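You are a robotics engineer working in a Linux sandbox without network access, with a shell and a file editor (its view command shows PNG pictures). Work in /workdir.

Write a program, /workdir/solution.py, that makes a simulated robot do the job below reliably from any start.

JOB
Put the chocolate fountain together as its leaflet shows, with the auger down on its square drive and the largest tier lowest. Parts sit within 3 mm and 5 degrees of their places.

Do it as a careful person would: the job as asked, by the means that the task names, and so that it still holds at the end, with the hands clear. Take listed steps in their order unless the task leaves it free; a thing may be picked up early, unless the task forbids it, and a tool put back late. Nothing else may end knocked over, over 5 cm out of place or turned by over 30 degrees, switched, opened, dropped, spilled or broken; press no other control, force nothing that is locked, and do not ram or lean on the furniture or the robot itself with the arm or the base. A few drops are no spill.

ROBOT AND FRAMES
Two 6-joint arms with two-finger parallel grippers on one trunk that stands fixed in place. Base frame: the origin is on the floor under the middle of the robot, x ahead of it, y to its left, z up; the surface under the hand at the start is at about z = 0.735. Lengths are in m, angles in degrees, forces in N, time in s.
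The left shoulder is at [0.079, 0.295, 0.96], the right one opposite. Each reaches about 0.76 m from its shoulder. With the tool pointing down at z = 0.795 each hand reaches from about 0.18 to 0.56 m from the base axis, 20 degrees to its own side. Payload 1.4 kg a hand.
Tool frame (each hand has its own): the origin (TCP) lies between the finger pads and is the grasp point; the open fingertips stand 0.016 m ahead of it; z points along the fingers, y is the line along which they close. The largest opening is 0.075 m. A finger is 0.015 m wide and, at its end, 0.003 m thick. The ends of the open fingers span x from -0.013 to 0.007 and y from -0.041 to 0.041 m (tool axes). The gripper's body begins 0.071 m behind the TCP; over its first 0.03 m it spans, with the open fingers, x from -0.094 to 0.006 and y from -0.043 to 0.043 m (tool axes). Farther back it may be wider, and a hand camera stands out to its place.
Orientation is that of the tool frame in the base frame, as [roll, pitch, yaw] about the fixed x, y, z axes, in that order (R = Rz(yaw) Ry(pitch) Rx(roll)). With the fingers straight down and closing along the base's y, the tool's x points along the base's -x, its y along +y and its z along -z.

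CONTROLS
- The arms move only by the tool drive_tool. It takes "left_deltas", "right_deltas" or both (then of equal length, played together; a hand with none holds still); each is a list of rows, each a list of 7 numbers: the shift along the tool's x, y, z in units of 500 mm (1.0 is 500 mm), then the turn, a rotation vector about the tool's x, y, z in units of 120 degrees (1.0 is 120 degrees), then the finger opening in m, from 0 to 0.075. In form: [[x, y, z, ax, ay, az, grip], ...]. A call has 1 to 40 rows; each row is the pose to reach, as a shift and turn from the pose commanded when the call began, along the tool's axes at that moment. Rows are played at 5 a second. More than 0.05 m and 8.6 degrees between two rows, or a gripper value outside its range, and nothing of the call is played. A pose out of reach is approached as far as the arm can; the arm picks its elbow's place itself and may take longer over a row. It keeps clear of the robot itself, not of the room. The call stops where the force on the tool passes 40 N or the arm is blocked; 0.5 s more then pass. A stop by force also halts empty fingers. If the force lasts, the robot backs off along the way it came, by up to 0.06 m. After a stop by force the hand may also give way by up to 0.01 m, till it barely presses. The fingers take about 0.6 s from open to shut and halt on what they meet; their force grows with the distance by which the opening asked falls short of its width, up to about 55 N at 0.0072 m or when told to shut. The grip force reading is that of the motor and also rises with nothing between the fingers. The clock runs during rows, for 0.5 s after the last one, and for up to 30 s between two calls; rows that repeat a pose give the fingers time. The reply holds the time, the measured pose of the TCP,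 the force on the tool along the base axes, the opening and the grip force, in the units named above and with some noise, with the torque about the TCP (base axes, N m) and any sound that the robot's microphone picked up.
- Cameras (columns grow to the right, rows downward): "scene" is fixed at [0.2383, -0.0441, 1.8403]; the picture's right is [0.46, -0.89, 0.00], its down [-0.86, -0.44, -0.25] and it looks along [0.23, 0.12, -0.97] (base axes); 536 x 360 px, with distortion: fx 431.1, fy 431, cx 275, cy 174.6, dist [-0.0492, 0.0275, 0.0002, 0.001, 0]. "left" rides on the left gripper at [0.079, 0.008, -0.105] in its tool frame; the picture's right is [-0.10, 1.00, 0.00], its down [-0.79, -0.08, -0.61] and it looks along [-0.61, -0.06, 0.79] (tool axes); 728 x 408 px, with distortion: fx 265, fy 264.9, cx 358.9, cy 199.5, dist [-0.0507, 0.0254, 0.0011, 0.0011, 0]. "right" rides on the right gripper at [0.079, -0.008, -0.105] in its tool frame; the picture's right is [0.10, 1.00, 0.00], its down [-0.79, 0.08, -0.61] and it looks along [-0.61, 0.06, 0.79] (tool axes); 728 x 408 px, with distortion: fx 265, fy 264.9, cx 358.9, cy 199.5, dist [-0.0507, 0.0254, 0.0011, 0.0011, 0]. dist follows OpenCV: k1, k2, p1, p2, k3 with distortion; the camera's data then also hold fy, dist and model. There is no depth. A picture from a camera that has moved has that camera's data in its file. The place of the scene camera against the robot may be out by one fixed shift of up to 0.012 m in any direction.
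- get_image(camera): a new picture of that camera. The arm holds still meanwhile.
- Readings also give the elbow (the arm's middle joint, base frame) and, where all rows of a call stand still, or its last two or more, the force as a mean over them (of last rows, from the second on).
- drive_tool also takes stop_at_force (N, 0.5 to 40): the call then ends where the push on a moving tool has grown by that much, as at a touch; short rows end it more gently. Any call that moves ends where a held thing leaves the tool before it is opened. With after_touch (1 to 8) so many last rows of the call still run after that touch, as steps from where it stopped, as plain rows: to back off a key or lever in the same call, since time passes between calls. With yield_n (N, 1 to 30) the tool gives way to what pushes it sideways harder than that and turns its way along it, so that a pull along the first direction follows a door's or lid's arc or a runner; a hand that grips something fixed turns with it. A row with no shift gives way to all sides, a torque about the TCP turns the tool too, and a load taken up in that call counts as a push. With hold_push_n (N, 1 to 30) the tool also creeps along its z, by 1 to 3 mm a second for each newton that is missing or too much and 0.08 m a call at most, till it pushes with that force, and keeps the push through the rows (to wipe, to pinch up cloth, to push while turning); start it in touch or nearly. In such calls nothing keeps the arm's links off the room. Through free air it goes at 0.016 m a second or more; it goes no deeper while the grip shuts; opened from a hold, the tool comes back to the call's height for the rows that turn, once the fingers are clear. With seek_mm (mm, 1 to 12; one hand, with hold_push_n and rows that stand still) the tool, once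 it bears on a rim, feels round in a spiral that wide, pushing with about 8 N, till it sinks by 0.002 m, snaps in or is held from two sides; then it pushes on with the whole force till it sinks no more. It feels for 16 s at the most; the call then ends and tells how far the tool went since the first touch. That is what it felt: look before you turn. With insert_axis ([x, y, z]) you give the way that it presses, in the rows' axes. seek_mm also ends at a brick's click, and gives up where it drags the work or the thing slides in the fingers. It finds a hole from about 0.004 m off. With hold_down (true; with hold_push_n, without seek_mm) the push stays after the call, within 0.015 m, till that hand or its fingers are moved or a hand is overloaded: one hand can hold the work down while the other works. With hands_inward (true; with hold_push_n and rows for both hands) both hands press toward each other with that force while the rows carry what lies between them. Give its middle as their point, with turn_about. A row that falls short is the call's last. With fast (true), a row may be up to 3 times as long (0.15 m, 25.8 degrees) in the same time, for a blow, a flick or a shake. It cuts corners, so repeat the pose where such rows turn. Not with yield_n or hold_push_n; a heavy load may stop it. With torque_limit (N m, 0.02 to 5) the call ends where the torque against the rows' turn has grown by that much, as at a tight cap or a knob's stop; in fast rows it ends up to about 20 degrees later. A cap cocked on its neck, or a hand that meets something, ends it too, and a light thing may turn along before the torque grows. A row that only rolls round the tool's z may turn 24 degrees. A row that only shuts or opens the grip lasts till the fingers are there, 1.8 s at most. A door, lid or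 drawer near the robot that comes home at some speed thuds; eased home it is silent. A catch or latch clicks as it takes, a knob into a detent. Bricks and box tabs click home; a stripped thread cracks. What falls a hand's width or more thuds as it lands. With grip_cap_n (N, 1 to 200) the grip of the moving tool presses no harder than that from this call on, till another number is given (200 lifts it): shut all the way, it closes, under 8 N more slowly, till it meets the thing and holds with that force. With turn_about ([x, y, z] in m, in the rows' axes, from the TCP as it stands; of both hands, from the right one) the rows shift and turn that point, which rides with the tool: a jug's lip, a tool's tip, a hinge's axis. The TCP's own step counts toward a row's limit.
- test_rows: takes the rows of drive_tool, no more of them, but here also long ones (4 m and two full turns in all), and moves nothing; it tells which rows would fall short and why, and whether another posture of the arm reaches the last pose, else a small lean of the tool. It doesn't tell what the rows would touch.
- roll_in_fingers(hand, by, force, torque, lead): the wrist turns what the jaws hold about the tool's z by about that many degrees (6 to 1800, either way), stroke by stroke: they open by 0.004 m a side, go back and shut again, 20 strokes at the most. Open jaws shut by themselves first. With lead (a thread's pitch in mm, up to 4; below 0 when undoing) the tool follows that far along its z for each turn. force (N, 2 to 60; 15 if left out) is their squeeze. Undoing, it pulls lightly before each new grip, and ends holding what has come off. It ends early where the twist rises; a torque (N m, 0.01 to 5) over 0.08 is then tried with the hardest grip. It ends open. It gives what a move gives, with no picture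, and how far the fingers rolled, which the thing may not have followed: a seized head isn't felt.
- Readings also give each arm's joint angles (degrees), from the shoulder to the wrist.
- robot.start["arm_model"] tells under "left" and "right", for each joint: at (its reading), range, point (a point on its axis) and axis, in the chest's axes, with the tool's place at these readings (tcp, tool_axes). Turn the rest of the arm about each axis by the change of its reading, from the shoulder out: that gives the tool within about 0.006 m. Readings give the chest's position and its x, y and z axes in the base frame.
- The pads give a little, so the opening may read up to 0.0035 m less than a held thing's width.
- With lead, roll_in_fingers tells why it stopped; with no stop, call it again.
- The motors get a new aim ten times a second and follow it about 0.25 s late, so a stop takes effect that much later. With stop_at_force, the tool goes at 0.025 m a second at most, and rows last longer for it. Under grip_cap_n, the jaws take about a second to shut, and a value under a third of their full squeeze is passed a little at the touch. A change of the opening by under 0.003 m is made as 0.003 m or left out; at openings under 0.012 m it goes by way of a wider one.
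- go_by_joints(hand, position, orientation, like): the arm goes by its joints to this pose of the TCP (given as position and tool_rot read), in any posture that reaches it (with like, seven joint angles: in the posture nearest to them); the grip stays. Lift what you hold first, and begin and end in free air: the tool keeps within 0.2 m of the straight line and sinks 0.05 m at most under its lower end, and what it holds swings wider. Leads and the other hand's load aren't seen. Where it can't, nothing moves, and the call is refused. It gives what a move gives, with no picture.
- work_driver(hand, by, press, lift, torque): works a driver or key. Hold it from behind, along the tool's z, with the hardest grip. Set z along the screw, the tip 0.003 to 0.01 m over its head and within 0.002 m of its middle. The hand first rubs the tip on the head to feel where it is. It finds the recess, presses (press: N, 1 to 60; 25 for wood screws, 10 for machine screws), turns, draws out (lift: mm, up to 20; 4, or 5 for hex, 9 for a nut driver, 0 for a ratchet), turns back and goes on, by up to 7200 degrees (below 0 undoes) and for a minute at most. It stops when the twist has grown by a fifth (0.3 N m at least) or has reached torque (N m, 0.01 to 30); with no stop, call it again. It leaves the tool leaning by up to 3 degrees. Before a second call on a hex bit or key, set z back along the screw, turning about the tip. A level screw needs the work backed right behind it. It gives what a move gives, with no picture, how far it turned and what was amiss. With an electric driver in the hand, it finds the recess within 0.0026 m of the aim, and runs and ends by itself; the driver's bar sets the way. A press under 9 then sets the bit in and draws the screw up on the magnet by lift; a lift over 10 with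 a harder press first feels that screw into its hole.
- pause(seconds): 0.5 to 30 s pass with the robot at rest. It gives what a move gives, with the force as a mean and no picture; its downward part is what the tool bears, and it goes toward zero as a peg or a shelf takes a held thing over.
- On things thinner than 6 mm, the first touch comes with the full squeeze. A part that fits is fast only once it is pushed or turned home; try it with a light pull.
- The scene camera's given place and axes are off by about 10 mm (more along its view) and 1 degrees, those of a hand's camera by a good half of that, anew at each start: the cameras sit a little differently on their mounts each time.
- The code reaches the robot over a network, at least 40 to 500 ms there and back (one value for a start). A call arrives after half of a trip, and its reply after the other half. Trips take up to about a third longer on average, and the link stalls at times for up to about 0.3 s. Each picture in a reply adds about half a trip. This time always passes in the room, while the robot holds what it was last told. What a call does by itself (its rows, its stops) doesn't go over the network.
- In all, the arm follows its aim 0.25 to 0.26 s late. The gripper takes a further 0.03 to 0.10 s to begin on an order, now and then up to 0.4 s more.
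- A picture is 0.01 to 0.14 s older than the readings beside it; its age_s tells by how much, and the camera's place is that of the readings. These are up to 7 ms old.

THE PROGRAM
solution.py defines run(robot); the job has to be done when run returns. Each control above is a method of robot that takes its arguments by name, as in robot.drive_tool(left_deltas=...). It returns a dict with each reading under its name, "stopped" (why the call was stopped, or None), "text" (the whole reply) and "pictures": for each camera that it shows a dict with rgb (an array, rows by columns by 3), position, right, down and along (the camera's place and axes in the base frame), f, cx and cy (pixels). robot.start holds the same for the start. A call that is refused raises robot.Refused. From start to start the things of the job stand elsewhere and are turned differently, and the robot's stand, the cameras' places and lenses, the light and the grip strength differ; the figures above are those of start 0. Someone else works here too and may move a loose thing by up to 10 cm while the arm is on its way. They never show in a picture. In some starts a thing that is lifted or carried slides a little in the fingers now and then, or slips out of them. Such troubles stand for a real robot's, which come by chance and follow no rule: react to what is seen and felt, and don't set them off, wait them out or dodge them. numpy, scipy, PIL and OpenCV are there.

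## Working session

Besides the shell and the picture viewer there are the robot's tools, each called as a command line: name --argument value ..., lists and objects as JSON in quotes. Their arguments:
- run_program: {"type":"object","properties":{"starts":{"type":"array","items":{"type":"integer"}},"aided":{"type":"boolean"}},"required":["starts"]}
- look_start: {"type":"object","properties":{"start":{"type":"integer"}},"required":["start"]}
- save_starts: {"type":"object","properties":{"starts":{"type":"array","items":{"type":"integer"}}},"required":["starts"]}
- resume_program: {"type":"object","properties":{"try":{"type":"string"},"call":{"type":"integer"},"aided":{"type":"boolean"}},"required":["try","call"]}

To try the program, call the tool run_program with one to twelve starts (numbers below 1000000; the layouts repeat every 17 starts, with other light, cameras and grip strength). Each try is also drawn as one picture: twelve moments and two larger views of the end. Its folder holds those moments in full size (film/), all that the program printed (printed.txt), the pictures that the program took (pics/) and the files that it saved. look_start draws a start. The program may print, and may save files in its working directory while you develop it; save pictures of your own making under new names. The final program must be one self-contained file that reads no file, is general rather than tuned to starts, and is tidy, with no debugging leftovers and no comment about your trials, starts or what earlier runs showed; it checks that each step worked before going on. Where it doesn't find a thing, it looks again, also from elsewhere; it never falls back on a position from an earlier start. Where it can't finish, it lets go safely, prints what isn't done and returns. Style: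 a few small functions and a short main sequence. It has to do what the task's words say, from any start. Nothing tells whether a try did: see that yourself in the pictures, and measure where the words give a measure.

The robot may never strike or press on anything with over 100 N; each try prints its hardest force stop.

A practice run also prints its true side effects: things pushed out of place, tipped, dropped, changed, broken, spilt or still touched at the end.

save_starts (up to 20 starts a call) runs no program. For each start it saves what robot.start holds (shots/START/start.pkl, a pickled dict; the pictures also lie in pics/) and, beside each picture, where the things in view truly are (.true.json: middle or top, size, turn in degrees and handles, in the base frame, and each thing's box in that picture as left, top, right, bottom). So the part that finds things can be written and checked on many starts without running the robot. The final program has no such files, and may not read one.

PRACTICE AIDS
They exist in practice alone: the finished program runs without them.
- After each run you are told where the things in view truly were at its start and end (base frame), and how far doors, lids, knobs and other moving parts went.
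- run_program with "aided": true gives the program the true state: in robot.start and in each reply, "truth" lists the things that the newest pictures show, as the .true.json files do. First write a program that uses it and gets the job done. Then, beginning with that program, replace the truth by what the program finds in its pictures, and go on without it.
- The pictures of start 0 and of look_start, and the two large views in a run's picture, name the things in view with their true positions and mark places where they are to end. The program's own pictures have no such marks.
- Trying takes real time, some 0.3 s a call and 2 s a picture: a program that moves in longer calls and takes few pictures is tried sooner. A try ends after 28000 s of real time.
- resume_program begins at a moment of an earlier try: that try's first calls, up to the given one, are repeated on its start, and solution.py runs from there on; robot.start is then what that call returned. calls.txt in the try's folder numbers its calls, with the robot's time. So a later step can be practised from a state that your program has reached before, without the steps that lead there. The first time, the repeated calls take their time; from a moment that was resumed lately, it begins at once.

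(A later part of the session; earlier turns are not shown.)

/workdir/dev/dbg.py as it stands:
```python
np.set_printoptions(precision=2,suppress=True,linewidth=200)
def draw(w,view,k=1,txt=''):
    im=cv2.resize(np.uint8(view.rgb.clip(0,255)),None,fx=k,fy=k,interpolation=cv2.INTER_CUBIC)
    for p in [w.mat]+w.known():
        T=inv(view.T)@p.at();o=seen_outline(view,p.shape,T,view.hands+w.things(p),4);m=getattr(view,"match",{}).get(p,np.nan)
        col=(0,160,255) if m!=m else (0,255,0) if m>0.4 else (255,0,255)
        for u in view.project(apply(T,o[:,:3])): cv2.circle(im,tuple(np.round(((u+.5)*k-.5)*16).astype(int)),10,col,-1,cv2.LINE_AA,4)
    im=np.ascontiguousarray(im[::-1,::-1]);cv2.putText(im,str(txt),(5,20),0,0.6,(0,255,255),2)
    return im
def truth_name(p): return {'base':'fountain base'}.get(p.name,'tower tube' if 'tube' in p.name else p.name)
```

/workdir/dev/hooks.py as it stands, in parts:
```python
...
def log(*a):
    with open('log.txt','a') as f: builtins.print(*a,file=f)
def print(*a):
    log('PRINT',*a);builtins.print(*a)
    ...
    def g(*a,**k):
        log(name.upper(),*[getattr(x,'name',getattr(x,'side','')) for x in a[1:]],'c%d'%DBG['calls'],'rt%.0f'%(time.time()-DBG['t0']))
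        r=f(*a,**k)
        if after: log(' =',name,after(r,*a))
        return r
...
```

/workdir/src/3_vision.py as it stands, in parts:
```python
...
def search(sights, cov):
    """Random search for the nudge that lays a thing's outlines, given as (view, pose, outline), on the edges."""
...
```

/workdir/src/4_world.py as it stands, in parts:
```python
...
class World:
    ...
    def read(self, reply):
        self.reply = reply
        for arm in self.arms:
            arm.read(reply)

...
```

```bash
cd /workdir && cat src/6_job.py
```

```text
# ---------------------------------------------------------------- planning grips

# Where a part can be pinched: height on its axis and width there. The first place serves for mounting it.
GRIPS = {BASIN: [(0.013, 0.040)], AUGER: [(0.161, 0.0094), (0.011, 0.018)], TUBE: [(0.046, 0.0324)],
         CROWN: [(0.017, 0.0558)], LARGE: [(0.0275, 0.042)], MEDIUM: [(0.0275, 0.042)], SMALL: [(0.0275, 0.042)]}
# How far above its seat a part meets the boss, drive or spigot that centres it.
GATES = {BASIN: 0.012, AUGER: 0.018, TUBE: 0.01, CROWN: 0.01, LARGE: 0.024, MEDIUM: 0.024, SMALL: 0.024}
# The height of a tube's foot in the fountain at which its bore meets the auger's flight.
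FLIGHT_GATE = 0.202
PINCH = 0.011
HOVER = 0.06
TILTS = np.r_[-90:45:5, 45:65:2.5, 65:105:5]


def opening(shape):
    return min(OPEN, GRIPS[shape][0][1] + 0.023)


def pinches(world, shape):
    """The tool's poses in a part's frame that pinch it, by arm, and by place and tilt against the part's axis."""
    grips = {}
    for (height, width), tilt in product(GRIPS[shape], TILTS):
        grip = hand_pose(UP * height, 0, tilt * DEG) @ pose(-UP * PINCH)
        if all(finger.distance(inv(grip @ pose((0, side * (width / 2 + MM), 0))), shape.cloud) > 0
               for side, finger in FINGERS):
            grips.update({(arm, (height, tilt)): grip for arm in world.arms})
    return grips


def over(tool, distance):
    """A tool pose raised as steeply as the plane between the fingers allows."""
    return pose(distance * unit(UP - tool[2, 1] * tool[:3, 1])) @ tool


def stances(world, part, T, grips, ahead=False, lift=HOVER):
    """For each grip, the cost and tool pose of the best way to have a part at pose T and straight above it."""
    obstacles, best = {arm: Obstacles(world, arm, world.things(part, ahead), []) for arm in world.arms}, {}
    for ((arm, tilt), grip), heading in product(grips.items(), range(0, 360, 10 if T[2, 2] > 0.9 else 5)):
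        tool = T @ pose(turn=UP * heading * DEG) @ grip
        if tool[2, 2] > -0.3 or arm.solve(tool) is None:
            continue
        qs = [arm.solve(over(tool, height)) for height in (0, 0.04, lift + 5 * MM)]
        if any(q is None for q in qs):
            continue
        key = arm, tilt, heading % 90 * (part.shape is AUGER)
        poor_view = 4 * (tool[2, 0] + 0.4) ** 2 if part.shape is AUGER else (tool[2, 0] + 0.65) ** 2
        cost = 8 * DEG / min(map(arm.room, qs)) + poor_view + 0.4 * (qs[0][0] ** 4 + (qs[0][4] - np.pi / 2) ** 2)
        if cost + 0.32 < best.get(key, [np.inf])[0]:
            room = min(obstacles[arm].clearance(q, opening(part.shape)) for q in qs[:2])
            cost += 0.008 / np.clip(room, MM, 0.025) + max(1 - room / MM, 0)
            if room > -2 * MM and cost < best.get(key, [np.inf])[0]:
                best[key] = cost, tool
    return best


def effort(world, part, ahead=False):
    """The cost of the easiest way to pick a part up."""
    picks = stances(world, part, part.at(), pinches(world, part.shape), ahead)
    return min((cost for cost, _ in picks.values()), default=np.inf)


def cheapest(picks, puts):
    """Cost, arm and both tool poses of the best grip that serves for picking up and for putting down."""
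    moves = [(picks[key][0] + puts[key][0], key[0], picks[key][1], puts[key][1]) for key in picks if key in puts]
    return min(moves, key=lambda move: move[0], default=(np.inf,))


def support(world, part):
    """The part of the fountain whose boss, drive or spigot centres a part."""
    below = [p for p in world.parts if p.placed and p.shape in (BASE, BASIN, TUBE) and p.level < part.level]
    return world.base if part is world.auger else below[-1]


def seat(world, part):
    below = support(world, part)
    return below.at() @ pose(UP * (part.level - below.level), UP * (world.drive_turn or 0))


def on_axis(world, T, within):
    return norm((T - world.base.at())[:2, 3]) < within


def headroom(world, T):
    """How far a part has to rise from pose T to be clear of the things there."""
    if not on_axis(world, T, 0.03):
        return np.clip(BOARD + 0.14 - T[2, 3], 0, HOVER)
    top = max(0.08, *(p.level + p.shape.height for p in world.parts if p.placed))
    return max(world.base.at()[2, 3] + top + 0.014 - T[2, 3], 0)


def free_spots(world, part):
    """Poses on the board in which a part can be left, the handiest first."""
    shape, options = part.shape, []
    others = KDTree(np.vstack([apply(T, thing.cloud)[:, :2] for T, thing in world.things(part)]))
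    extent, count = np.r_[MAT - 0.6 * shape.radius - 0.01, 0], int(8000 * shape.radius) + 50
    for spot in apply(world.mat.at(), RANDOM.uniform(-1, 1, (count, 3)) * extent):
        lies = RANDOM.uniform() < {AUGER: 1, TUBE: 0.5, CROWN: 0.3}.get(shape, 0)
        T = lying(shape, spot, RANDOM.uniform(0, 7)) @ pose(turn=UP * RANDOM.uniform(0, 7)) if lies else pose(spot)
        room = others.query(apply(T, shape.cloud)[:, :2])[0].min()
        if room > 0.02 and world.on_board(apply(T, np.outer([0, shape.height], UP)), 0.02).all():
            options.append((0.5 * abs(spot[0] - 0.42) - min(room, 0.07) + RANDOM.uniform(0, 0.04), T))
    holder = [world.holder() @ pose(turn=UP * turn * DEG) for turn in (0, 30, 60) if shape is AUGER]
    return holder + [T for _, T in sorted(options, key=lambda option: option[0])[:24]]


def plan(world, part, picks, mounts):
    """The arm, its poses for picking and putting, and a spot to regrip at, or None if the seat is the better goal."""
    best = (*cheapest(picks, mounts if part is world.due else {}), None)
    if best[0] > 6:
        regrips = pinches(world, part.shape)
        mounts = mountings(world, part, regrips)
        regrips = {key[:2]: regrips[key[:2]] for key in mounts}
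        grips = {key[:2]: inv(part.at() @ pose(turn=UP * key[2] * DEG)) @ tool for key, (_, tool) in picks.items()}
        for count, spot in enumerate(free_spots(world, part)):
            move = cheapest(picks, stances(world, part, spot, grips))
            if move[0] < best[0]:
                onward = cheapest(stances(world, part, spot, regrips, True), mounts)
                best = min(best, (2 + max(move[0], min(onward[0], 30)), *move[1:], spot), key=lambda m: m[0])
            if best[0] < 5 + count / 2:
                break
    if best[0] == np.inf:
        part.known = bool(part.parent)
        raise Trouble("no grip was found")
    return best[1:]


def mountings(world, part, grips):
    """The stances for putting a part on its seat."""
    T, lowest = seat(world, part), GRIPS[part.shape][0][0] - 0.05
    grips = {key: grip for key, grip in grips.items() if grip[2, 0] < -0.15 and grip[2, 3] > lowest}
    return stances(world, part, T, grips, True, headroom(world, T))


# ---------------------------------------------------------------- the job

SURVEY = [(0.34, 0.39, 1.0, -55, -2), (0.38, 0.12, 1.0, -40, 10), (0.43, 0.27, 1.0, 25, 10),
          (0.34, 0.28, 1.01, 82, -10), (0.225, 0.22, 1.01, 5, 3)]


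def tour(world, arm, stray):
    """Pictures from over an arm's half of the table; the places stray at random by the given measure."""
    park(world, world.other(arm))
    arm.grip = OPEN
    for x, y, z, heading, tilt in SURVEY:
        for scale in np.linspace(stray, 2, 30):
            T = nudged(hand_pose((x, y * arm.sign, z), heading * arm.sign * DEG, tilt * DEG),
                       scale * RANDOM.normal(size=6) * spread(40, 25, 8, 15))
            q = arm.solve(T) if T[2, 3] > 0.97 else None
            if q is not None and (not world.mat.known or Obstacles(world, arm).clearance(q, OPEN) > 0.035):
                travel(world, arm, T)
                yield world.snap(arm)
                break


def survey(world):
    """Looks over the table with the free hands, and finds the parts that aren't where they were thought to be."""
    views = [view for arm in world.arms if not arm.held for view in tour(world, arm, float(world.mat.known))]
    if not world.mat.known:
        world.calibrate(views)
    for attempt in range(3):
        world.review(views)
        if world.known() == world.parts:
            break
        world.find(views)
        if attempt == 1 and world.due and world.base.known and not world.due.known:
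            world.recover(views, world.due)
    world.review(views, 1.0)
    world.stale = False


def measure_drive(world):
    """Finds how the square drive is turned from the edges of its top, at which a free hand looks from above."""
    x, y = np.mgrid[-10:10.1:0.25, -10:10.1:0.25] * MM
    top = np.dstack([x, y, np.full_like(x, 0.08)])
    points = apply(world.base.at(), top[40, 24:57])
    options = [(*viewpoint(world, arm, points, other_at=[], steep=1), arm) for arm in world.arms if not arm.held]
    _, T, arm = best_of(options)
    if T is None:
        raise Trouble("the drive can't be looked at")
    park(world, world.other(arm))
    arm.grip = OPEN
    travel(world, arm, T)
    view = world.look(arm)
    patch = sample(view.rgb, view.project(apply(inv(view.T) @ world.base.at(), top))).mean(2)
    slopes = (np.dstack(np.gradient(patch)) @ (1, 1j))[np.hypot(x, y) < 9 * MM]
    squareness = np.average(np.exp(4j * np.angle(slopes)), weights=abs(slopes) ** 2 + 1e-9)
    if abs(squareness) < 0.25 or not view.match[world.basin] > 0.4:
        world.stale = True
        raise Trouble("the drive's square isn't to be seen")
    world.drive_turn = np.angle(squareness) / 4


def pick(world, part):
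    """Grips a part so that it can go on to its seat, or else to a spot for regripping."""
    grips = pinches(world, part.shape)
    arm, tool, _, _ = plan(world, part, stances(world, part, part.at(), grips), mountings(world, part, grips))
    grip = inv(part.at()) @ tool
    height, width = min(GRIPS[part.shape], key=lambda place: abs(place[0] - grip[2, 3]))
    park(world, world.other(arm))
    arm.grip = opening(part.shape)
    travel(world, arm, over(tool, HOVER))
    world.rest(part, part.at())
    for above, within in ((0.012, (2.5, 2.5, 3.5)), (0, (1.5, 1.5, 2))):
        if world.look(arm).match[part] < 0.35:
            part.known = False
            raise Trouble("it is no longer where it was")
        if seated(world, part):
            return
        settle(world, arm, over(part.at() @ grip, above), within)
    set_grip(world, arm, 0.0)
    if abs(arm.gap - width) > 4 * MM:
        part.known = False
        set_grip(world, arm, opening(part.shape))
        raise Trouble("the fingers missed it")
    part.take(arm, height)
    world.look(arm)
    if on_axis(world, part.at(), 0.008) and part.at()[2, 2] > np.cos(15 * DEG):
        set_down(world, arm, holding(arm, arm.at(), seat(world, part)))


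def holding(arm, tool, T):
    """The pose, near that of tool, at which the held part has the foot and the axis of T."""
    grip = inv(arm.at()) @ arm.held.at()
    there = tool @ grip
    there = pose(turn=np.cross(there[:3, 2], T[:3, 2])) @ there
    there[:3, 3] = T[:3, 3]
    if arm.held.shape is AUGER:
        there = there @ pose(turn=UP * ((offset(there, T)[5] + np.pi / 4) % (np.pi / 2) - np.pi / 4))
    return there @ inv(grip)


def watchers(world, arm, tool):
    """Brings the free hand to where its camera sees the goal from another side. Gives the arms that see it."""
    other, goal = world.other(arm), world.goal.at()
    sweep = [reach(arm, pose(UP * height) @ tool) for height in np.linspace(0, headroom(world, goal), 3)]
    merit, T = viewpoint(world, other, apply(goal, arm.held.shape.cloud), [tool[:3, 2]], sweep, 0.45, arm.held)
    if merit < -2:
        return [arm]
    other.grip = OPEN
    travel(world, other, T)
    return [arm, other]


def watch(world, part, eyes):
    """Looks at a held part and what it is to go on. Gives its height over the goal."""
    fountain = [p for p in world.parts if p.placed]
    for p in fountain[1:]:
        p.loosen(0.15, 0.05, 0.2)
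    views = [world.look(eye) for eye in eyes]
    shares = [view.match[p] for view in views for p in fountain if view.match[p] >= 0]
    if world.goal.parent and max(shares, default=1) < 0.4:
        world.stale = True
        raise Trouble("the fountain is no longer where it was")
    return (part.at() - world.goal.at())[2, 3]


def track(world, part, height):
    """The pose of the held part at a height over the goal.

    A tube swerves round the top end of the auger's flight. At its gate a part keeps a little toward the hand, which
    gives way forward at a touch. Below it, it makes for the base's axis, so that the play of the fits doesn't add up.
    """
    goal, over_gate = world.goal.at(), (height - GATES[part.shape]) / MM
    swerve = np.interp(part.level + height - FLIGHT_GATE, (-0.01, -0.002), (0, 2 * MM)) * (part.shape is TUBE)
    back = np.interp(over_gate, (-10, -5, 8, 14), (0.5, 1.8, 1.8, 0)) * MM * (part.shape is not AUGER)
    inward = np.interp(over_gate, (-8, -4), (1, 0)) * (world.goal.parent is not None)
    shift = swerve * world.auger.at()[:2, 1] - back * part.parent.at()[:2, 2] + inward * (world.base.at() - goal)[:2, 3]
    return pose((*shift, height)) @ goal


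def descend(world, arm, tool, start, floor, misses):
    """Lowers the held part in steps from one height over the goal to another, or till it catches.

    The more often it has caught, the more it is turned and shifted in search of the fit, and the harder it is pressed.
    An auger that bears on top of the drive is turned on, step by step, till it sinks onto the square.
    """
    part, level, lead, search = arm.held, start, np.zeros(3), np.clip(0.25 * (misses - 1), 0, 1)
    twists = list((-1) ** misses * np.arange(-misses - 1, misses + 1) * (6 if part is world.auger else 1) * DEG)
    foot, stray = (inv(arm.at()) @ part.at())[:3, 3], np.r_[search * RANDOM.normal(size=2) * MM, 0, 0, 0, twists.pop()]
    settle(world, arm, holding(arm, tool, nudged(track(world, part, level), stray)), (1.2, 1.2, 4), foot)
    while True:
        miss = (part.at() - nudged(track(world, part, level), stray))[:3, 3]
        if level + miss[2] < floor + 1.2 * MM:
            return
        if miss[2] < (10 + 4 * search) * MM:
            lead = np.clip(lead - 0.4 * miss, -4 * MM, 4 * MM) * (1, 1, 0)
            step = np.interp(norm(miss[:2]) / MM, (1, 2), (5, 2)) * MM + np.clip(start - level - 0.01, 0, 0.013)
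            level -= min(step, max(level - floor, 3 * MM))
        elif part is world.auger and twists and level + miss[2] > GATES[AUGER] - 5 * MM:
            stray[5] = twists.pop()
        else:
            return
        depth = 0.8 * max(miss[2] - 3 * MM, 0)
        T = pose(lead) @ holding(arm, tool, nudged(track(world, part, level + depth), stray))
        slide(world, arm, arm.pressing(reach(arm, T), depth), shake=0.8)


def lower(world, arm, tool, eyes):
    """Lowers the held part onto the goal, halting for a look above each narrow place.

    Where it catches, it is lifted a little and aimed anew. Once it is well on what centres it, it may sink by itself.
    """
    part, gate = arm.held, GATES[arm.held.shape]
    halts = [gate + 8 * MM] + [FLIGHT_GATE - part.level + 6 * MM] * (part.shape is TUBE)
    height, caught, misses = watch(world, part, eyes), False, 0
    while misses < 8:
        floor = max((halt for halt in halts if halt < height - 0.01), default=0)
        descend(world, arm, tool, height + 5 * MM * caught, floor, misses)
        height = watch(world, part, eyes)
        cocked = misses > 3 and part is not world.auger and norm((part.at() - world.goal.at())[:2, 3]) < 3 * MM
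        if height < gate + (3 if cocked else -5) * MM:
            return
        caught = height > floor + 4 * MM
        misses += caught
    raise Trouble("it doesn't go down")


def inspect(world):
    """Looks at the whole fountain from two sides, to see how far its parts stand off the base's axis."""
    points = apply(world.base.at(), ring(0.1, np.arange(12) * np.pi / 6, 0.075))
    world.inspections += 1
    for part in world.parts[1:]:
        part.loosen(1.5, 0, 0)
    for arm in world.arms:
        _, T = viewpoint(world, arm, points, [np.array([1, arm.sign])], steep=0.42, distances=[0.34])
        if T is not None:
            travel(world, arm, T)
            world.look(arm)


def set_down(world, arm, tool, spot=None):
    """Lowers the held part onto its seat, or onto a spot on the board, and lets go of it."""
    part = arm.held
    world.goal.put(*((support(world, part), seat(world, part)) if spot is None else (None, spot)), np.zeros(6))
    eyes = watchers(world, arm, tool) if spot is None else [arm]
    lower(world, arm, tool, eyes)
    part.leave(holding(arm, tool, world.goal.at()) @ inv(arm.at()) @ part.at())
    set_grip(world, arm, opening(part.shape))
    world.look(arm)
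    back_off(world, arm)
    part.known = any([world.look(eye).match[part] > 0.4 for eye in eyes])
    if part.shape is CROWN and part.known and spot is None:
        inspect(world)


def carry(world, arm):
    """Puts the held part on its seat; or on the board, if its turn hasn't come or the grip doesn't serve."""
    part, grip = arm.held, inv(arm.held.at()) @ arm.at()
    _, _, tool, spot = plan(world, part, {(arm, 0, 0): (0, arm.at())}, mountings(world, part, {(arm, 0): grip}))
    park(world, world.other(arm))
    travel(world, arm, pose(UP * headroom(world, tool @ inv(grip))) @ tool)
    set_down(world, arm, tool, spot)


def retreat(world, arm):
    """Takes a hand, with what it holds, into free air."""
    if not arm.held:
        return back_off(world, arm)
    for rise in np.linspace(headroom(world, arm.held.at()), 0, 8):
        if arm.solve(pose(UP * rise + arm.lead) @ arm.at()) is not None:
            slide(world, arm, pose(UP * rise) @ arm.at(), shake=0.8)
            break
    world.look(arm)


def seated(world, part):
    """Whether a part is seen on its seat; if so, it counts as a piece of the fountain from now on.

    The auger either stands on top of the drive or is down on it: a small rise is a misjudged turn of its flight.
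    The crown has to be near the base's axis, at first with a margin; that keeps the parts under it near, too.
    """
    T, is_auger = inv(seat(world, part)) @ part.at(), part is world.auger
    near = norm(T[:3, 3] / (6, 6, 7 if is_auger else 2.3)) < MM and T[2, 2] > np.cos(3.5 * DEG)
    centred = part.shape is not CROWN or on_axis(world, part.at(), np.interp(world.inspections, (1, 3), (2, 3)) * MM)
    if near and centred and part.known and not part.parent:
        turn = np.arctan2(T[1, 0], T[0, 0]) - 2 * np.pi * T[2, 3] / (PITCH * MM)
        part.put(world.base, seat(world, part) @ pose(turn=UP * turn), spread(0.5, 0.3, 0.3, 6 * is_auger))
        part.placed = True
    return part.placed


def has_room(world, part):
    """Whether a part stands where the growing fountain leaves room to grip it."""
    if not (part.known and world.base.known) or part.parent:
        return False
    return not on_axis(world, part.at(), 0.2) or effort(world, part, True) <= max(1.8, effort(world, part) + 0.8)


def advance(world, part):
    """Does the next thing that a part needs."""
    holder = next((arm for arm in world.arms if arm.held), None)
    for arm in world.arms:
        retreat(world, arm)
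    if world.stale or not (part.known and world.base.known):
        survey(world)
        if not (part.known and world.base.known):
            raise Trouble("it or the base isn't to be seen")
    elif holder:
        carry(world, holder)
    elif part is world.auger and world.drive_turn is None:
        measure_drive(world)
    else:
        pick(world, part)


def let_go(world, arm):
    """Lowers the held part to whatever lies under it, and opens the hand."""
    part, obstacles, T = arm.held, Obstacles(world, arm), arm.at()
    for depth in np.arange(0, 0.4, 3 * MM):
        q = arm.solve(pose(-UP * depth) @ arm.at())
        if q is None or obstacles.clearance(q, arm.gap, (inv(arm.at()) @ part.at(), part.shape)) < 0:
            break
        T = arm.tool(q)
    slide(world, arm, T)
    part.leave(part.at())
    set_grip(world, arm, opening(part.shape))
    back_off(world, arm)


def withdraw(world, put_away):
    """Puts away a part that is still held, and takes both hands clear."""
    world.due = None
    for arm in world.arms:
        retreat(world, arm)
        if arm.held:
            put_away(world, arm)
    for arm in world.arms:
        park(world, arm)


def succeeds(title, step, world, detail):
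    try:
        step(world, detail)
    except (Trouble, world.robot.Refused, ValueError, cv2.error) as trouble:
        print(f"{title}: {trouble}")
        return False
    return True


def persist(world, part, done, patience):
    """Works on a part till done says so or the patience is spent. Gives whether it came about."""
    while not done(world, part):
        if patience <= 0:
            return False
        patience -= 1 if succeeds(part.name, advance, world, part) else 3
    return True


def run(robot):
    world = World(robot)
    for part in world.parts[3:]:
        persist(world, part, has_room, 5)
    for world.due in world.parts[1:]:
        if not persist(world, world.due, seated, 45):
            break
    if not any(succeeds("hands", withdraw, world, put_away) for put_away in (carry, carry, let_go, let_go)):
        print("Not done: taking the hands clear")
    missing = [part.name for part in world.parts if not part.placed]
    print("Not done: " + ", ".join(missing) if missing else "The fountain is complete.")
```

```bash
cd /workdir && cat dev/hooks.py | head -80; grep -h "NOTE" runs/0{3,4}*/log.txt | sed 's/.*NOTE//' | sed 's/[0-9.]\+/N/g' | sort | uniq -c | sort -rn | head -20; grep -l "NOTE" runs/0{2,3,4}*/log.txt
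```

```text
# ---- debug hooks
import pickle,time,traceback,os,builtins
CAP=800
DBG=dict(n=0,calls=0,truth={},t0=time.time())
def log(*a):
    with open('log.txt','a') as f: builtins.print(*a,file=f)
def print(*a):
    log('PRINT',*a);builtins.print(*a)
def note_truth(o,w):
    out=''
    for t in o.get('truth') or []:
        if 'board' in t['name'] or 'leaflet' in t['name']: continue
        k=(t['name'],tuple(t['centre']),t['tilt'],t['yaw'] if t['name'] in('auger','fountain base') else 0)
        if any(a.held and truth_name(a.held)==t['name'] and norm(middle(a.held.at(),a.held.shape)-t['centre'])<0.04 for a in w.arms):
            out='T%s/%d'%((np.array(t['centre'])/MM).round().astype(int),t['tilt'])+('/%d'%k[3] if k[3] else '');continue
        L=DBG['truth'].setdefault(t['name'],[])
        if not any(norm(np.subtract(k[1],j[1]))<0.0019 and abs(k[2]-j[2])<2 and abs(k[3]-j[3])<3 for j in L[-(4 if 'tube' in k[0] else 1):]): L.append(k);log('      TRUTH',*k)
    return out
_snap=World.snap
def snap(self,arm):
    g=self.robot.get_image;got=[]
    class P:
        def get_image(_,camera): got.append(g(camera=camera));return got[0]
    r=self.robot;self.robot=P();v=_snap(self,arm);self.robot=r;DBG['calls']+=1
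    v.n=DBG['n'];DBG['n']+=1;note_truth(got[0],self)
    pickle.dump(dict(side=arm.side,pic=got[0]['pictures'][arm.side],truth=got[0].get('truth'),read={k:x for k,x in self.reply.items() if k not in('pictures','truth','arm_model')},state=dump(self)),open('v%03d.pkl'%v.n,'wb'))
    return v
World.snap=snap
def frames_of(w): return [w.mat,*w.parts,w.goal]
def dump(w):
    F=[None,*w.arms,*frames_of(w)];plain=lambda o:{k:v for k,v in vars(o).items() if v is None or isinstance(v,(np.ndarray,np.generic,float,int,bool,str))}
    return dict(x=w.belief.x.copy(),P=w.belief.P.copy(),calls=DBG['calls'],cams=[a.camera.local for a in w.arms],w=plain(w),parts=[(F.index(p.parent),plain(p)) for p in frames_of(w)],arms=[(F.index(a.held),plain(a)) for a in w.arms])
def restore(w,d):
    F=[None,*w.arms,*frames_of(w)];w.belief.x=d['x'].copy();w.belief.P=d['P'].copy();vars(w).update(d['w'])
    for p,(i,v) in zip(frames_of(w),d['parts']): vars(p).update(v);p.parent=F[i]
    for a,(i,v) in zip(w.arms,d['arms']): vars(a).update(v);a.held=F[i]
    for a,T in zip(w.arms,d['cams']): a.camera.local=T
def rel(w,p,G=None):
    G=seat(w,p) if G is None else G;T=inv(G)@p.at();R=G[:3,:3]
    return '%s@%s t%s'%(p.name,(R@T[:3,3]/MM).round(1),((R@T[:3,2])[:2]/DEG).round(1))+(' y%.0f'%(np.arctan2(T[1,0],T[0,0])/DEG) if p.shape is AUGER else '')
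_look=World.look
def look(self,arm,*a,**k):
    T0=arm.at();H=[(x,x.held,inv(x.at())@x.held.at()) for x in self.arms if x.held]
    v=_look(self,arm,*a,**k)
    log('    look',v.n,arm.side[0],'c%d'%DBG['calls'],' '.join('%s:%d'%(p.name[:4],m*100) for p,m in v.match.items() if m>=0),'d',((arm.at()-T0)[:3,3]/MM).round(1),*['%s dh%s'%(rel(self,p),(offset(G,inv(x.at())@p.at())[:5]/[MM,MM,MM,DEG,DEG]).round(1)) for x,p,G in H])
    cv2.imwrite('o%03d.jpg'%v.n,draw(self,v,1.5,v.n)[:,:,::-1])
    return v
World.look=look
_init=World.__init__
def init(self,robot):
    class R:
        def __getattr__(_,k): return getattr(robot,k)
        def drive_tool(_,**k): DBG['calls']+=1;return robot.drive_tool(**k)
    _init(self,R())
World.__init__=init
_drive=drive
def drive(world,arm,corners,*a,**k):
    if DBG['calls']>CAP: raise SystemError('cap')
    try: return _drive(world,arm,corners,*a,**k)
    finally:
        o=world.reply
        e=((arm.at()-arm.tool(corners[-1]))[:3,3]/MM+arm.lead/MM).round(1) if len(corners) else ''
        near=arm.held and norm(arm.held.at()[:2,3]-world.goal.at()[:2,3])<0.03
        log('  drive',arm.side[0],'t%.0f/%.0f'%(o['clock'],time.time()-DBG['t0']),(arm.at()[:3,3]/MM).round().astype(int),'e',e,'L',(arm.lead/MM).round(1),'F',np.round(o[arm.side+'_wrist_force']).astype(int),'g%.1f/%.0f'%(arm.gap/MM,o[arm.side+'_finger_force']),rel(world,arm.held,world.goal.at()) if near else '',note_truth(o,world),('STOP '+o['stopped']) if o['stopped'] else '',*['NOTE '+l for l in o['text'].split('\n') if 'sound' in l or 'short' in l or 'heard' in l])
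def traced(name,after=None):
    f=globals()[name]
    def g(*a,**k):
        log(name.upper(),*[getattr(x,'name',getattr(x,'side','')) for x in a[1:]],'c%d'%DBG['calls'],'rt%.0f'%(time.time()-DBG['t0']))
        r=f(*a,**k)
        if after: log(' =',name,after(r,*a))
        return r
    globals()[name]=g
traced('survey',lambda r,w,*a:[(p.name,middle(p.at(),p.shape).round(3).tolist(),round(np.arccos(min(1,p.at()[2,2]))/DEG)) if p.known else p.name+' MISSING' for p in w.parts if not(p.placed and p.parent)])
traced('measure_drive',lambda r,w:w.drive_turn/DEG)
traced('plan',lambda r,w,p,pk,m:(r[0].side,'tilts',[round(np.arctan2(-T[2,0],-T[2,2])/DEG) for T in r[1:3]],'q',[(r[0].solve(T)/DEG).round() for T in r[1:3] if r[0].solve(T) is not None],'cost %.1f'%cheapest(pk,m)[0],'' if r[3] is None else 'STAGE %s'%r[3][:3,2:].T))
traced('pick');traced('carry');traced('set_down',lambda r,w,*a:[rel(w,p) for p in w.parts if not p.placed][0]);traced('descend');traced('withdraw')
np.set_printoptions(precision=2,suppress=True,linewidth=200)
def leans(w): return ' '.join('%s%s'%(p.name[:4],((p.at()-w.base.at())[:2,3]/MM).round(1).tolist()) for p in [w.basin,*w.parts[4:9:2],w.parts[-1]]).replace(', ',',')
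      1  right hand out of reach, approached as far as the arm can: row N (row N: the arm would meet the robot's body; short by N m and N degrees)
      1  right hand out of reach, approached as far as the arm can: row N (row N: joint N at its end (N is at the shoulder); short by N m and N degrees)
runs/027_start158/log.txt
runs/042_start1029/log.txt
```

```bash
cd /workdir && cat src/2_belief.py; grep -n "def read" -A22 src/4_world.py
```

```text
# ---------------------------------------------------------------- what is known

class Belief:
    """Kalman filter over the small errors of all frames."""

    def __init__(self):
        self.x, self.P = np.zeros(0), np.zeros((0, 0))

    def add(self, sd):
        self.x, self.P = np.r_[self.x, 0 * sd], block_diag(self.P, np.diag(sd ** 2))
        return np.arange(len(self.x) - len(sd), len(self.x))

    def blur(self, states, sd, keep=1.0):
        keep = np.broadcast_to(keep, len(states))
        self.x[states] *= keep
        self.P[states] *= keep[:, None]
        self.P[:, states] *= keep
        self.P[states, states] += sd ** 2

    def between(self, a, b):
        """The pose of frame b in frame a, and its derivative by the states."""
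        T, H = inv(a.at()) @ b.at(), np.zeros((6, len(self.x)))
        for i in a.depends() ^ b.depends():
            self.x[i] += 1e-6
            D = inv(a.at() @ T) @ b.at()
            self.x[i] -= 1e-6
            H[:, i] = D[[0, 1, 2, 2, 0, 1], [3, 3, 3, 1, 2, 0]] / 1e-6
        return T, H

    def learn(self, a, b, seen, info, pull):
        """Takes in that b was seen from a at a pose, with the fit's curvature and slope there."""
        before = self.x.copy()
        for _ in range(4):
            T, H = self.between(a, b)
            gain = self.P @ H.T @ inv(np.eye(6) + info @ H @ self.P @ H.T)
            step = before + gain @ (info @ (offset(T, seen) + H @ (self.x - before)) + pull) - self.x
            self.x += step
            if abs(step).max() < 0.01:
                break
        self.P -= gain @ info @ H @ self.P
        self.P = (self.P + self.P.T) / 2


class Frame:
    """A pose in a parent frame (None for the room), with six states for its error."""

    def __init__(self, belief, parent, local, sd):
        self.belief, self.parent, self.local, self.states = belief, parent, local, belief.add(sd)

    def at(self):
        T = nudged(self.local, self.belief.x[self.states])
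        return self.parent.at() @ T if self.parent else T

    def depends(self):
        return set(self.states) | (self.parent.depends() if self.parent else set())

    def put(self, parent, T, sd):
        self.parent, self.local = parent, inv(parent.at()) @ T if parent else T
        self.belief.blur(self.states, sd, 0.0)

    def doubt(self, xy, z, tilt=0.0, yaw=0.0, pivot=0.0):
        """The covariance of all states for a shift (mm) of this frame and a turn (degrees) about a height."""
        root = np.diag(spread(xy, z, tilt, yaw))
        root[[0, 1], [4, 3]] = np.array([-1, 1]) * pivot * tilt * DEG
        root = np.eye(len(self.belief.x))[:, self.states] @ root
        return root @ root.T


class Part(Frame):
    """A thing of the job; level is the height of its foot in the finished fountain."""

    def __init__(self, belief, name, shape, colour, level, weight):
        super().__init__(belief, None, pose(), np.zeros(6))
        self.name, self.shape, self.colour, self.level, self.weight = name, shape, colour, level * MM, weight
        self.known = self.placed = False
        self.pivot, self.misses = 0.0, 0

    def wobble(self, xy, z, turn):
        """The doubt from a shift, and a turn about the height at which it is held or about its foot."""
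        return self.doubt(xy, z, turn, turn * (self.shape is AUGER), self.pivot)

    def loosen(self, xy, z, turn):
        self.belief.P += self.wobble(xy, z, turn)

    def take(self, arm, height):
        arm.held, self.pivot = self, height
        self.put(arm, self.at(), spread(0.5, 0.5, 0.5, 0))
        self.loosen(1.2, 1.2, 2)

    def leave(self, T):
        self.parent.held, self.pivot, fall = None, 0.0, abs(self.at() - T)[2, 3] / MM
        self.put(None, T, spread(1, 1 + 0.6 * fall, 1.5, 3 * (self.shape is AUGER)))

    def jumps(self, eye):
        """The sudden moves to reckon with where it doesn't match the picture of an arm's camera."""
        if isinstance(self.parent, Arm):
            return self.wobble(1.5, 2, 3), self.wobble(4, 6, 10)
        if self.shape is AUGER:
            return self.wobble(1, 1, 3),
        pushed = (self.parent or self).doubt(5, 0.2) + eye.root.doubt(1.5, 1.5)
        return (pushed,) if self.placed else (pushed, pushed + self.wobble(0, 5, 9))


LINKS = np.array([(0, 0, 0), (20, 0, 0), (0, 0, 264), (-60, 0, 245), (0, 0, 74), (0, 0, 166.1), (44.2, 0, 0)]) * MM
LIMITS = np.array([(-148, 173), (-88, 118), (26, 175), (-88, 88), (2, 178), (-118, 118)]) * DEG
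PLAY = np.array([0.15, 0.08, 0.08, 0.15, 0.15, 0.15])
STIFFNESS = np.array([80, 80, 80, 10, 10, 10])
MOUNTS = {"left": pose((0.0785, 0.0078, -0.1048), (-0.4965, -0.5473, 1.6018)),
          "right": pose((0.0793, -0.0081, -0.1045), (-0.5336, -0.4836, 1.4155))}
FINGER = [np.array([(-7, 0, 14), (-7, 2.6, 14), (5.5, 0, 15), (5.5, 2.6, 15),
                    (-30, 0, -14), (-30, 8, -14), (5.5, 0, -14), (5.5, 8, -14)]),
          np.array([(-30, 0, -14), (-30, 8, -14), (5.5, 0, -14), (5.5, 8, -14), (5.5, 19, -39), (5.5, 24, -62),
                    (-88, 0, -66), (-88, 24, -66), *product((-90, 5.5), (0, 24), (-74,))])]
FINGERS = [(side, Convex(piece * (1, side, 1))) for piece in FINGER for side in (1, -1)]
LIMBS = [(6, box((-94, 6), (-46, 46), (-100, -71))), (6, box((-92, 6), (-46, 46), (-71, -59))),
         (4, box((-33, 33), (-33, 33), (-33, 66))),
         (3, box((-95, 32), (-42, 42), (-32, 104))), (2, box((-90, 10), (-38, 38), (-35, 245))),
         (1, box((-45, 45), (-50, 50), (0, 300)))]
CAMERA = box((-14, 14), (-14, 14), (-27, -2))


class Arm:
    """An arm's true pose: its joint readings plus learnt offsets, sag and play."""

    def __init__(self, belief, side):
        self.belief, self.side, self.sign = belief, side, 1 if side == "left" else -1
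        self.axes = np.array([(0, 0, -self.sign), *[(0, 1, 0)] * 3, (-self.sign, 0, 0), (0, 0, -self.sign), (0, 0, 0)])
        self.root = Frame(belief, None, pose((0.06, 0.3 * self.sign, 0.96)), spread(10, 10, 1.2, 1))
        self.offsets = belief.add(np.array([1, 1, 1, 4, 4, 4]) * DEG)
        self.sag = belief.add(np.array([0, 1.2, 1.5, 3, 5, 3, 0, 1.2, 1.2, 0.25, 0.2, 0.2]) * DEG)
        self.play = belief.add(np.zeros(6))
        self.camera = Frame(belief, self, MOUNTS[side], spread(7, 7, 0.4, 0.4))
        self.q, self.gap, self.held, self.wood = np.zeros(6), OPEN, None, None
        self.aim, self.lead, self.grip = None, np.zeros(3), OPEN

    def read(self, reply):
        q = np.delete(reply[self.side + "_joint angles"], 2) * DEG
        moved = np.maximum(abs(q - self.q) / DEG - 0.11, 0)
        keep = np.exp(-moved / [0.4, 20, 20, 20, 20, 20] - moved.max() / 60 - 0.03)
        self.belief.blur(self.play, np.sqrt(1 - keep ** 2) * PLAY * DEG, keep)
        self.q, self.gap, self.lever = q, reply[self.side + "_finger_gap"], self.levers(q)
        if self.aim is None:
            self.aim = q

    def chain(self, q, root):
        """The frames of the six joints and the tool."""
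        frames = [root]
        for link, axis, angle in zip(LINKS, self.axes, [*q[:4], q[4] - np.pi / 2, q[5], 0]):
            frames.append(frames[-1] @ pose(link, axis * angle))
        return frames[1:]

    def levers(self, q, point=(-0.035, 0, -0.09)):
        """The lever of the hand's weight about each joint; then the links' own, and the side of the wrist's play."""
        frames = self.chain(q, pose())
        weight = apply(frames[6], np.array(point))
        hand = np.array([F[:3, :3] @ axis @ np.cross(UP, weight - F[:3, 3]) for F, axis in zip(frames, self.axes[:6])])
        return np.array([hand, [0, *-np.diff(hand[1:4]), *np.tanh(hand[3:] / (0.03, 0.01, 0.005))]])

    def error(self, levers):
        x = self.belief.x
        return x[self.offsets] + x[self.play] + (x[self.sag].reshape(2, 6) * levers).sum(0)

    def droop(self, q):
        """By how much the true angles come to rest beyond commanded ones."""
        levers = self.levers(q)
        return self.error(levers) + (self.held.weight if self.held else 0) * levers[0] / STIFFNESS

    def pressing(self, q, depth):
        """The pose, lower by a depth, toward which the soft arm presses straight down if it is held up at q."""
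        lever = self.levers(q, (0, 0, 0))[0]
        return self.tool(q + depth * lever / STIFFNESS / (lever ** 2 / STIFFNESS).sum())

    def joints(self):
        return self.q + self.error(self.lever)

    def tool(self, q):
        return self.chain(q, self.root.at())[6]

    def at(self):
        return self.tool(self.joints())

    def depends(self):
        return {*self.offsets, *self.sag, *self.play, *self.root.states}

    def solve(self, T):
        """True joint angles that put the tool at T, or None."""
        T = inv(self.root.at()) @ T
        wrist, x, z = apply(T, -LINKS[5] - LINKS[6]), T[:3, 0], T[:3, 2]
        out = unit(wrist * (1, 1, 0))
        pitch = np.arctan2(z @ out, z[2]) % (2 * np.pi)
        r, h = wrist @ out - 0.02 - 0.074 * np.sin(pitch), wrist[2] - 0.074 * np.cos(pitch)
        upper, fore = norm(LINKS[2:4], axis=1)
        bend = np.arccos(np.clip((r * r + h * h - upper ** 2 - fore ** 2) / (2 * upper * fore), -1, 1))
        shoulder = np.arctan2(r, h) - np.arctan2(fore * np.sin(bend), upper + fore * np.cos(bend))
        elbow = bend + np.arctan2(60, 245)
        flat = np.cos(pitch) * out - np.sin(pitch) * UP
        q = np.array([-self.sign * np.arctan2(out[1], out[0]), shoulder, elbow, pitch - shoulder - elbow,
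                      np.pi / 2 + self.sign * np.arcsin(np.clip(z[1] * out[0] - z[0] * out[1], -1, 1)),
                      -self.sign * np.arctan2(-flat @ T[:3, 1], flat @ x)])
        return q if self.room(q) > 2 * DEG else None

    def room(self, q):
        """How far the nearest joint is from its limit."""
        q = q - self.belief.x[self.offsets]
        return min((q - LIMITS[:, 0]).min(), (LIMITS[:, 1] - q).min())

    def bodies(self, q, gap):
        """(pose, shape) of the fingertips, the rest of the fingers, the camera and the limbs."""
        frames = self.chain(q, self.root.at())
        return ([(frames[6] @ pose((0, side * gap / 2, 0)), shape) for side, shape in FINGERS]
                + [(frames[6] @ self.camera.local, CAMERA)] + [(frames[i], shape) for i, shape in LIMBS])


28:    def read(self, reply):
29-        self.reply = reply
30-        for arm in self.arms:
31-            arm.read(reply)
32-
33-    def other(self, arm):
34-        return self.arms[arm is self.arms[0]]
35-
36-    def known(self):
37-        return [part for part in self.parts if part.known]
38-
39-    def holder(self):
40-        """The pose of the block on the board in which the auger is kept."""
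41-        return self.mat.at() @ pose((0.09, 0.125, 0))
42-
43-    def hands(self, view):
44-        """The robot's bodies that may stand in a picture."""
45-        return [(self.trunk, SHELF)] + [body for arm in self.arms for body in arm.bodies(arm.joints(), arm.gap)
46-                                        if arm is not view.arm or body[1] is not CAMERA]
47-
48-    def things(self, but=None, ahead=False):
49-        """(pose, shape) of all things but one part: as they stand, or ahead, as they will when its turn has come."""
50-        built = self.parts[:self.parts.index(but)] if ahead else []
```

```bash
cd /workdir && grep -n "NOTE" runs/027_start158/log.txt runs/042_start1029/log.txt; n=$(grep -n "NOTE" runs/042_start1029/log.txt | cut -d: -f1); sed -n "$((n-14)),$((n+10))p" runs/042_start1029/log.txt | cut -c1-230; echo; n=$(grep -n "NOTE" runs/027_start158/log.txt | cut -d: -f1); sed -n "$((n-4)),$((n+6))p" runs/027_start158/log.txt | cut -c1-230; grep -l "out of reach" runs/*/calls.txt; head -5 runs/042_start1029/calls.txt
```

```text
runs/027_start158/log.txt:592:  drive r t966/2052 [ 440 -134 1085] e [1.  0.6 0.7] L [1.9 1.2 1.4] F [1 0 0] g75.1/0    NOTE heard: thud, thud
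runs/042_start1029/log.txt:43:  drive r t95/237 [ 244 -176  935] e [ 12.3 -11.2  10.9] L [0. 0. 0.] F [1 0 0] g74.9/0  T[381 -82 850]/1  NOTE right hand out of reach, approached as far as the arm can: row 10 (row 10: the arm would meet the robot's body; short by 0.019 m and 3.0 degrees)
runs/042_start1029/log.txt:270:  drive r t628/1054 [ 235 -210 1043] e [26.2 -4.2  8.9] L [0. 0. 0.] F [ 0  0 -1] g74.9/0    NOTE right hand out of reach, approached as far as the arm can: row 9 (row 9: joint 4 at its end (1 is at the shoulder); short by 0.013 m and 7.0 degrees)

      TRUTH crown (0.456, -0.158, 0.973) 74 0
  drive r t962/2028 [ 439 -134 1004] e  L [1.9 1.2 1.4] F [1 0 1] g75.1/0   
    look 137 r c439 medi:65 uppe:40 smal:74 crow:37 mat:100 d [ 0.2 -0.2  0. ]
      TRUTH crown (0.498, -0.259, 0.759) 0 0
  drive r t966/2052 [ 440 -134 1085] e [1.  0.6 0.7] L [1.9 1.2 1.4] F [1 0 0] g75.1/0    NOTE heard: thud, thud
    look 138 r c441 crow:41 mat:100 d [ 0.3 -0.3 -0.1]
    look 139 l c442 medi:85 smal:78 crow:82 mat:99 d [ 1.3  0.8 -0.7]
  drive l t970/2057 [342 -34 896] e [-0.3 -1.8  2.9] L [0. 0. 0.] F [1 0 0] g75.1/0   
    look 140 l c444 base:75 basi:58 lowe:95 larg:84 medi:71 uppe:100 smal:75 crow:14 mat:88 d [0.4 0.3 0. ]
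  drive r t974/2062 [ 330 -229  886] e [-0.5  1.  -0.3] L [0. 0. 0.] F [0 0 2] g75.1/0   
    look 141 r c446 base:71 basi:66 larg:82 medi:67 uppe:100 smal:81 crow:34 mat:96 d [ 1.1 -1.4  0.1]
1 2.5 s drive_tool
2 5.5 s drive_tool
3 5.7 s get_image
4 8.8 s drive_tool
5 9.0 s get_imagebash: 43
270: arithmetic syntax error in expression (error token is "270")
```

```bash
cd /workdir && sed -n "28,52p;262,276p" runs/042_start1029/log.txt | cut -c1-250; grep -n "SHELF\b" src/*.py | head; grep -n "trunk" src/*.py
```

```text
  drive r t71/185 [ 298 -439 1059] e [-1.7  0.9 -1.2] L [0. 0. 0.] F [ 0  0 -1] g74.9/0   
  drive l t74/188 [410 280 834] e [ 2.3 -0.5  4.3] L [0. 0. 0.] F [2 0 0] g63.1/0   
    look 10 l c25 basi:89 mat:97 d [-3.3  0.6 -0.6]
  drive l t77/194 [409 280 784] e [1.3 1.3 2.2] L [0. 0. 0.] F [-1 -1  1] g63.1/0   
    look 11 l c27 basi:89 mat:94 d [ 0.5 -0.5  0.5]
  drive l t80/200 [408 279 770] e [-0.4 -0.1  0.8] L [0. 0. 0.] F [-1  0  0] g63.1/0   
  drive l t82/205 [408 280 770] e  L [0. 0. 0.] F [0 0 1] g39.1/56   
    look 12 l c30 basi:86 mat:88 d [ 0.1 -0.1  0.5] basin@[ 38.6 361.9 -49.9] t[ 0.1 -0. ] dh[-0.3  0.3 -0.6  0.2  0.1]
  drive l t85/215 [403 280 825] e [-4.5  0.2 -5.6] L [0. 0. 0.] F [ 1  0 -2] g39.1/56  T[420 276 817]/1 
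    look 13 l c32 basi:82 mat:83 d [0.2 0.  0.1] basin@[ 34.  362.2   4.4] t[ 1.  -0.1] dh[ 0.   0.   0.   0.  -0.1]
CARRY left c32 rt218
PLAN basin   c32 rt218
 = plan ('left', 'tilts', [34, 35], 'q', [array([  5.,   9., 138.,   0.,  93.,   4.]), array([50., 36., 99., 11., 83., -8.])], 'cost 1.4', '')
  drive l t92/232 [371 -74 860] e [-1.4  2.4 -4.1] L [0. 0. 0.] F [ 2 -3 -2] g39.1/56  T[381 -82 850]/2 
SET_DOWN left   c33 rt232
  drive r t95/237 [ 244 -176  935] e [ 12.3 -11.2  10.9] L [0. 0. 0.] F [1 0 0] g74.9/0  T[381 -82 850]/1  NOTE right hand out of reach, approached as far as the arm can: row 10 (row 10: the arm would meet the robot's body; short by 0.019 m and 3.0 d
    look 14 l c35 base:88 basi:80 medi:97 mat:96 d [ 1.4  0.9 -1.7] basin@[-0.6  3.7 37.3] t[ 1.4 -0.6] dh[-0.  -0.   0.  -0.1 -0.1]
    look 15 r c36 base:82 basi:58 lowe:86 midd:83 crow:57 mat:95 d [ 0.1 -0.5  0.1] basin@[-0.4  3.3 37.2] t[ 1.4 -0.6] dh[ 0.1 -0.  -0.   0.   0. ]
DESCEND left     c36 rt244
  drive l t99/249 [372 -73 855] e [-0.3  3.4 -2.7] L [0. 0. 0.] F [ 0  0 -1] g39.1/56 basin@[-0.4  3.7 34.4] t[ 0.3 -0.8] T[380 -82 847]/1 
  drive l t101/255 [372 -75 855] e [-0.6  1.9 -2.4] L [ 0.2 -1.5  0.3] F [-1  2 -2] g39.1/56 basin@[-0.7  2.2 34.7] t[ 0.3 -0.6] T[380 -84 848]/1 
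  drive l t104/260 [371 -76 856] e [-0.9  0.9 -1.6] L [ 0.4 -2.3  0.6] F [-1  0 -2] g39.1/56 basin@[-1.1  1.2 35.5] t[ 0.4 -0.7] T[380 -84 849]/1 
  drive l t106/265 [372 -77 856] e [-0.1 -0.1 -1.5] L [ 0.9 -2.8  0.8] F [-1  0 -1] g39.1/56 basin@[-0.3  0.1 35.6] t[ 0.4 -0.6] T[380 -86 849]/1 
  drive l t108/270 [372 -77 853] e [ 0.2 -0.6  0.7] L [ 0.9 -2.8  0.8] F [ 0  0 -2] g39.1/56 basin@[ 0.2 -0.5 32.9] t[ 0.2 -0.4] T[380 -87 846]/0 
  drive l t111/274 [371 -78 848] e [-1.1 -1.1  0.2] L [ 0.9 -2.8  0.8] F [-2  1 -2] g39.1/56 basin@[-1.2 -0.8 27.3] t[ 0.4 -0.5] T[380 -87 841]/0 
  drive l t600/1026 [349 266 981] e [-0.7 -1.4 -0.1] L [0. 0. 0.] F [-1  0  0] g74.9/0   
  drive l t603/1029 [ 266  299 1041] e [ 2.8 -0.2 -0.8] L [0. 0. 0.] F [0 0 1] g74.9/0   
  drive l t606/1033 [ 224  162 1040] e [-0.7  0.3 -0.4] L [0. 0. 0.] F [ 0  1 -1] g74.9/0   
  drive l t610/1037 [ 300  439 1060] e [-0.3 -1.  -0.1] L [0. 0. 0.] F [-1  0 -1] g74.9/0   
  drive r t614/1040 [ 341 -459 1013] e [  2.  -13.2  16.4] L [0. 0. 0.] F [0 0 0] g74.9/0   
  drive r t617/1043 [ 317 -130 1009] e [ 14.8 -13.2   7.6] L [0. 0. 0.] F [-1 -1  0] g74.9/0   
  drive r t621/1047 [ 493 -365 1004] e [  2.2 -17.7  11.6] L [0. 0. 0.] F [-2  0 -1] g74.9/0   
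  drive r t625/1051 [ 359 -259 1033] e [ 11.7 -12.9   9.3] L [0. 0. 0.] F [1 0 0] g74.9/0   
  drive r t628/1054 [ 235 -210 1043] e [26.2 -4.2  8.9] L [0. 0. 0.] F [ 0  0 -1] g74.9/0    NOTE right hand out of reach, approached as far as the arm can: row 9 (row 9: joint 4 at its end (1 is at the shoulder); short by 0.013 m and 7.0 degrees)
 = survey [('base', [0.375, -0.081, 0.778], 0), ('auger', [0.405, 0.042, 0.833], 0), ('lower tube', [0.226, 0.022, 0.777], 0), ('large tier', [0.398, -0.357, 0.763], 0), ('middle tube', [0.189, 0.094, 0.777], 0), ('medium tier', [0.267, -0.253, 0.763
PICK auger c279 rt1061
PLAN auger   c279 rt1065
 = plan ('right', 'tilts', [30, 30], 'q', [array([44., 32., 82., 38., 86., -5.]), array([ 32.,   8.,  99.,  45.,  80., -16.])], 'cost 1.4', '')
  drive r t639/1072 [456  -1 978] e [ 55.5 -39.    0.8] L [0. 0. 0.] F [0 0 0] g33.1/0   
PRINT auger: the arm was stopped on its way
src/1_geom.py:174:SHELF = box((-200, 165), (-436, 436), (792, 861))
src/4_world.py:45:        return [(self.trunk, SHELF)] + [body for arm in self.arms for body in arm.bodies(arm.joints(), arm.gap)
src/5_motion.py:20:        self.solids += [(arm.root.local @ inv(arm.root.at()), KEEP_OUT), (inv(world.trunk), SHELF)]
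src/4_world.py:24:        self.goal, self.trunk = Frame(self.belief, None, pose(), np.zeros(6)), pose()
src/4_world.py:45:        return [(self.trunk, SHELF)] + [body for arm in self.arms for body in arm.bodies(arm.joints(), arm.gap)
src/4_world.py:111:        """Finds the mat, the errors of the arms and cameras from its outline, and the shelf of the robot's trunk."""
src/4_world.py:123:        self.trunk = nudged(pose(), nudge)
src/5_motion.py:20:        self.solids += [(arm.root.local @ inv(arm.root.at()), KEEP_OUT), (inv(world.trunk), SHELF)]
```

```bash
cd /workdir && python3 - <<'E'
import re,glob,numpy as np
res=[]
for f in glob.glob('runs/0[234]*/log.txt'):
    L=open(f).read().split('\n')
    for i,l in enumerate(L):
        m=re.match(r'  drive (\w) .* e  L.* g([\d.]+)/(\d+)',l)
        if m and int(m[3])>20:
            p=re.search(r' e \[([^\]]*)\]',L[i-1])
            if p: res.append((np.linalg.norm(np.array(p[1].split(),float)),f,i,m[2]))
res.sort(reverse=True)
print(len(res));[print(r) for r in res[:22]]
E
cat dev/ed.py; cat build.sh
```

```text
351
(np.float64(26.1239353850066), 'runs/042_start1029/log.txt', 189, '0.0')
(np.float64(26.117810015389882), 'runs/042_start1029/log.txt', 124, '0.0')
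(np.float64(25.710892633278995), 'runs/042_start1029/log.txt', 156, '0.0')
(np.float64(25.67294295557095), 'runs/042_start1029/log.txt', 253, '0.0')
(np.float64(25.327652871910576), 'runs/042_start1029/log.txt', 92, '0.0')
(np.float64(25.251930619261568), 'runs/042_start1029/log.txt', 221, '0.0')
(np.float64(2.0149441679609885), 'runs/042_start1029/log.txt', 736, '54.7')
(np.float64(1.9416487838947598), 'runs/042_start219/log.txt', 85, '8.4')
(np.float64(1.9104973174542799), 'runs/042_start1021/log.txt', 88, '9.0')
(np.float64(1.9078784028338913), 'runs/030_start180/log.txt', 246, '31.6')
(np.float64(1.905255888325765), 'runs/027_start159/log.txt', 301, '40.6')
(np.float64(1.9000000000000001), 'runs/027_start169/log.txt', 428, '40.4')
(np.float64(1.8681541692269406), 'runs/042_start1000/log.txt', 203, '41.3')
(np.float64(1.8466185312619388), 'runs/027_start159/log.txt', 407, '41.1')
(np.float64(1.8275666882497066), 'runs/042_start219/log.txt', 33, '38.4')
(np.float64(1.8055470085267789), 'runs/030_start179/log.txt', 347, '32.2')
(np.float64(1.794435844492636), 'runs/029_start167/log.txt', 21, '54.0')
(np.float64(1.7916472867168918), 'runs/030_start172/log.txt', 660, '53.5')
(np.float64(1.7748239349298849), 'runs/027_start158/log.txt', 372, '31.6')
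(np.float64(1.772004514666935), 'runs/030_start185/log.txt', 108, '9.0')
(np.float64(1.7549928774784245), 'runs/028_start164/log.txt', 305, '40.3')
(np.float64(1.7492855684535902), 'runs/030_start172/log.txt', 66, '38.6')
def sub(f,a,b):
    f=full(f);s=open(f).read();assert a in s,(f,a);open(f,'w').write(s.replace(a,b,1))
def between(f,a,b,new):
    f=full(f);s=open(f).read();i=s.index(a);j=s.index(b,i) if b else len(s);open(f,'w').write(s[:i]+new+s[j:])
def full(f):
    import glob
    return glob.glob('src/%d_*.py'%f)[0] if isinstance(f,int) else f
#!/bin/bash
cd /workdir; cat src/[1-9]*.py > solution.py
if [ "$1" != final ]; then cat dev/dbg.py dev/hooks.py "$@" >> solution.py; fi
python3 -c "import ast;ast.parse(open('solution.py').read())"
```

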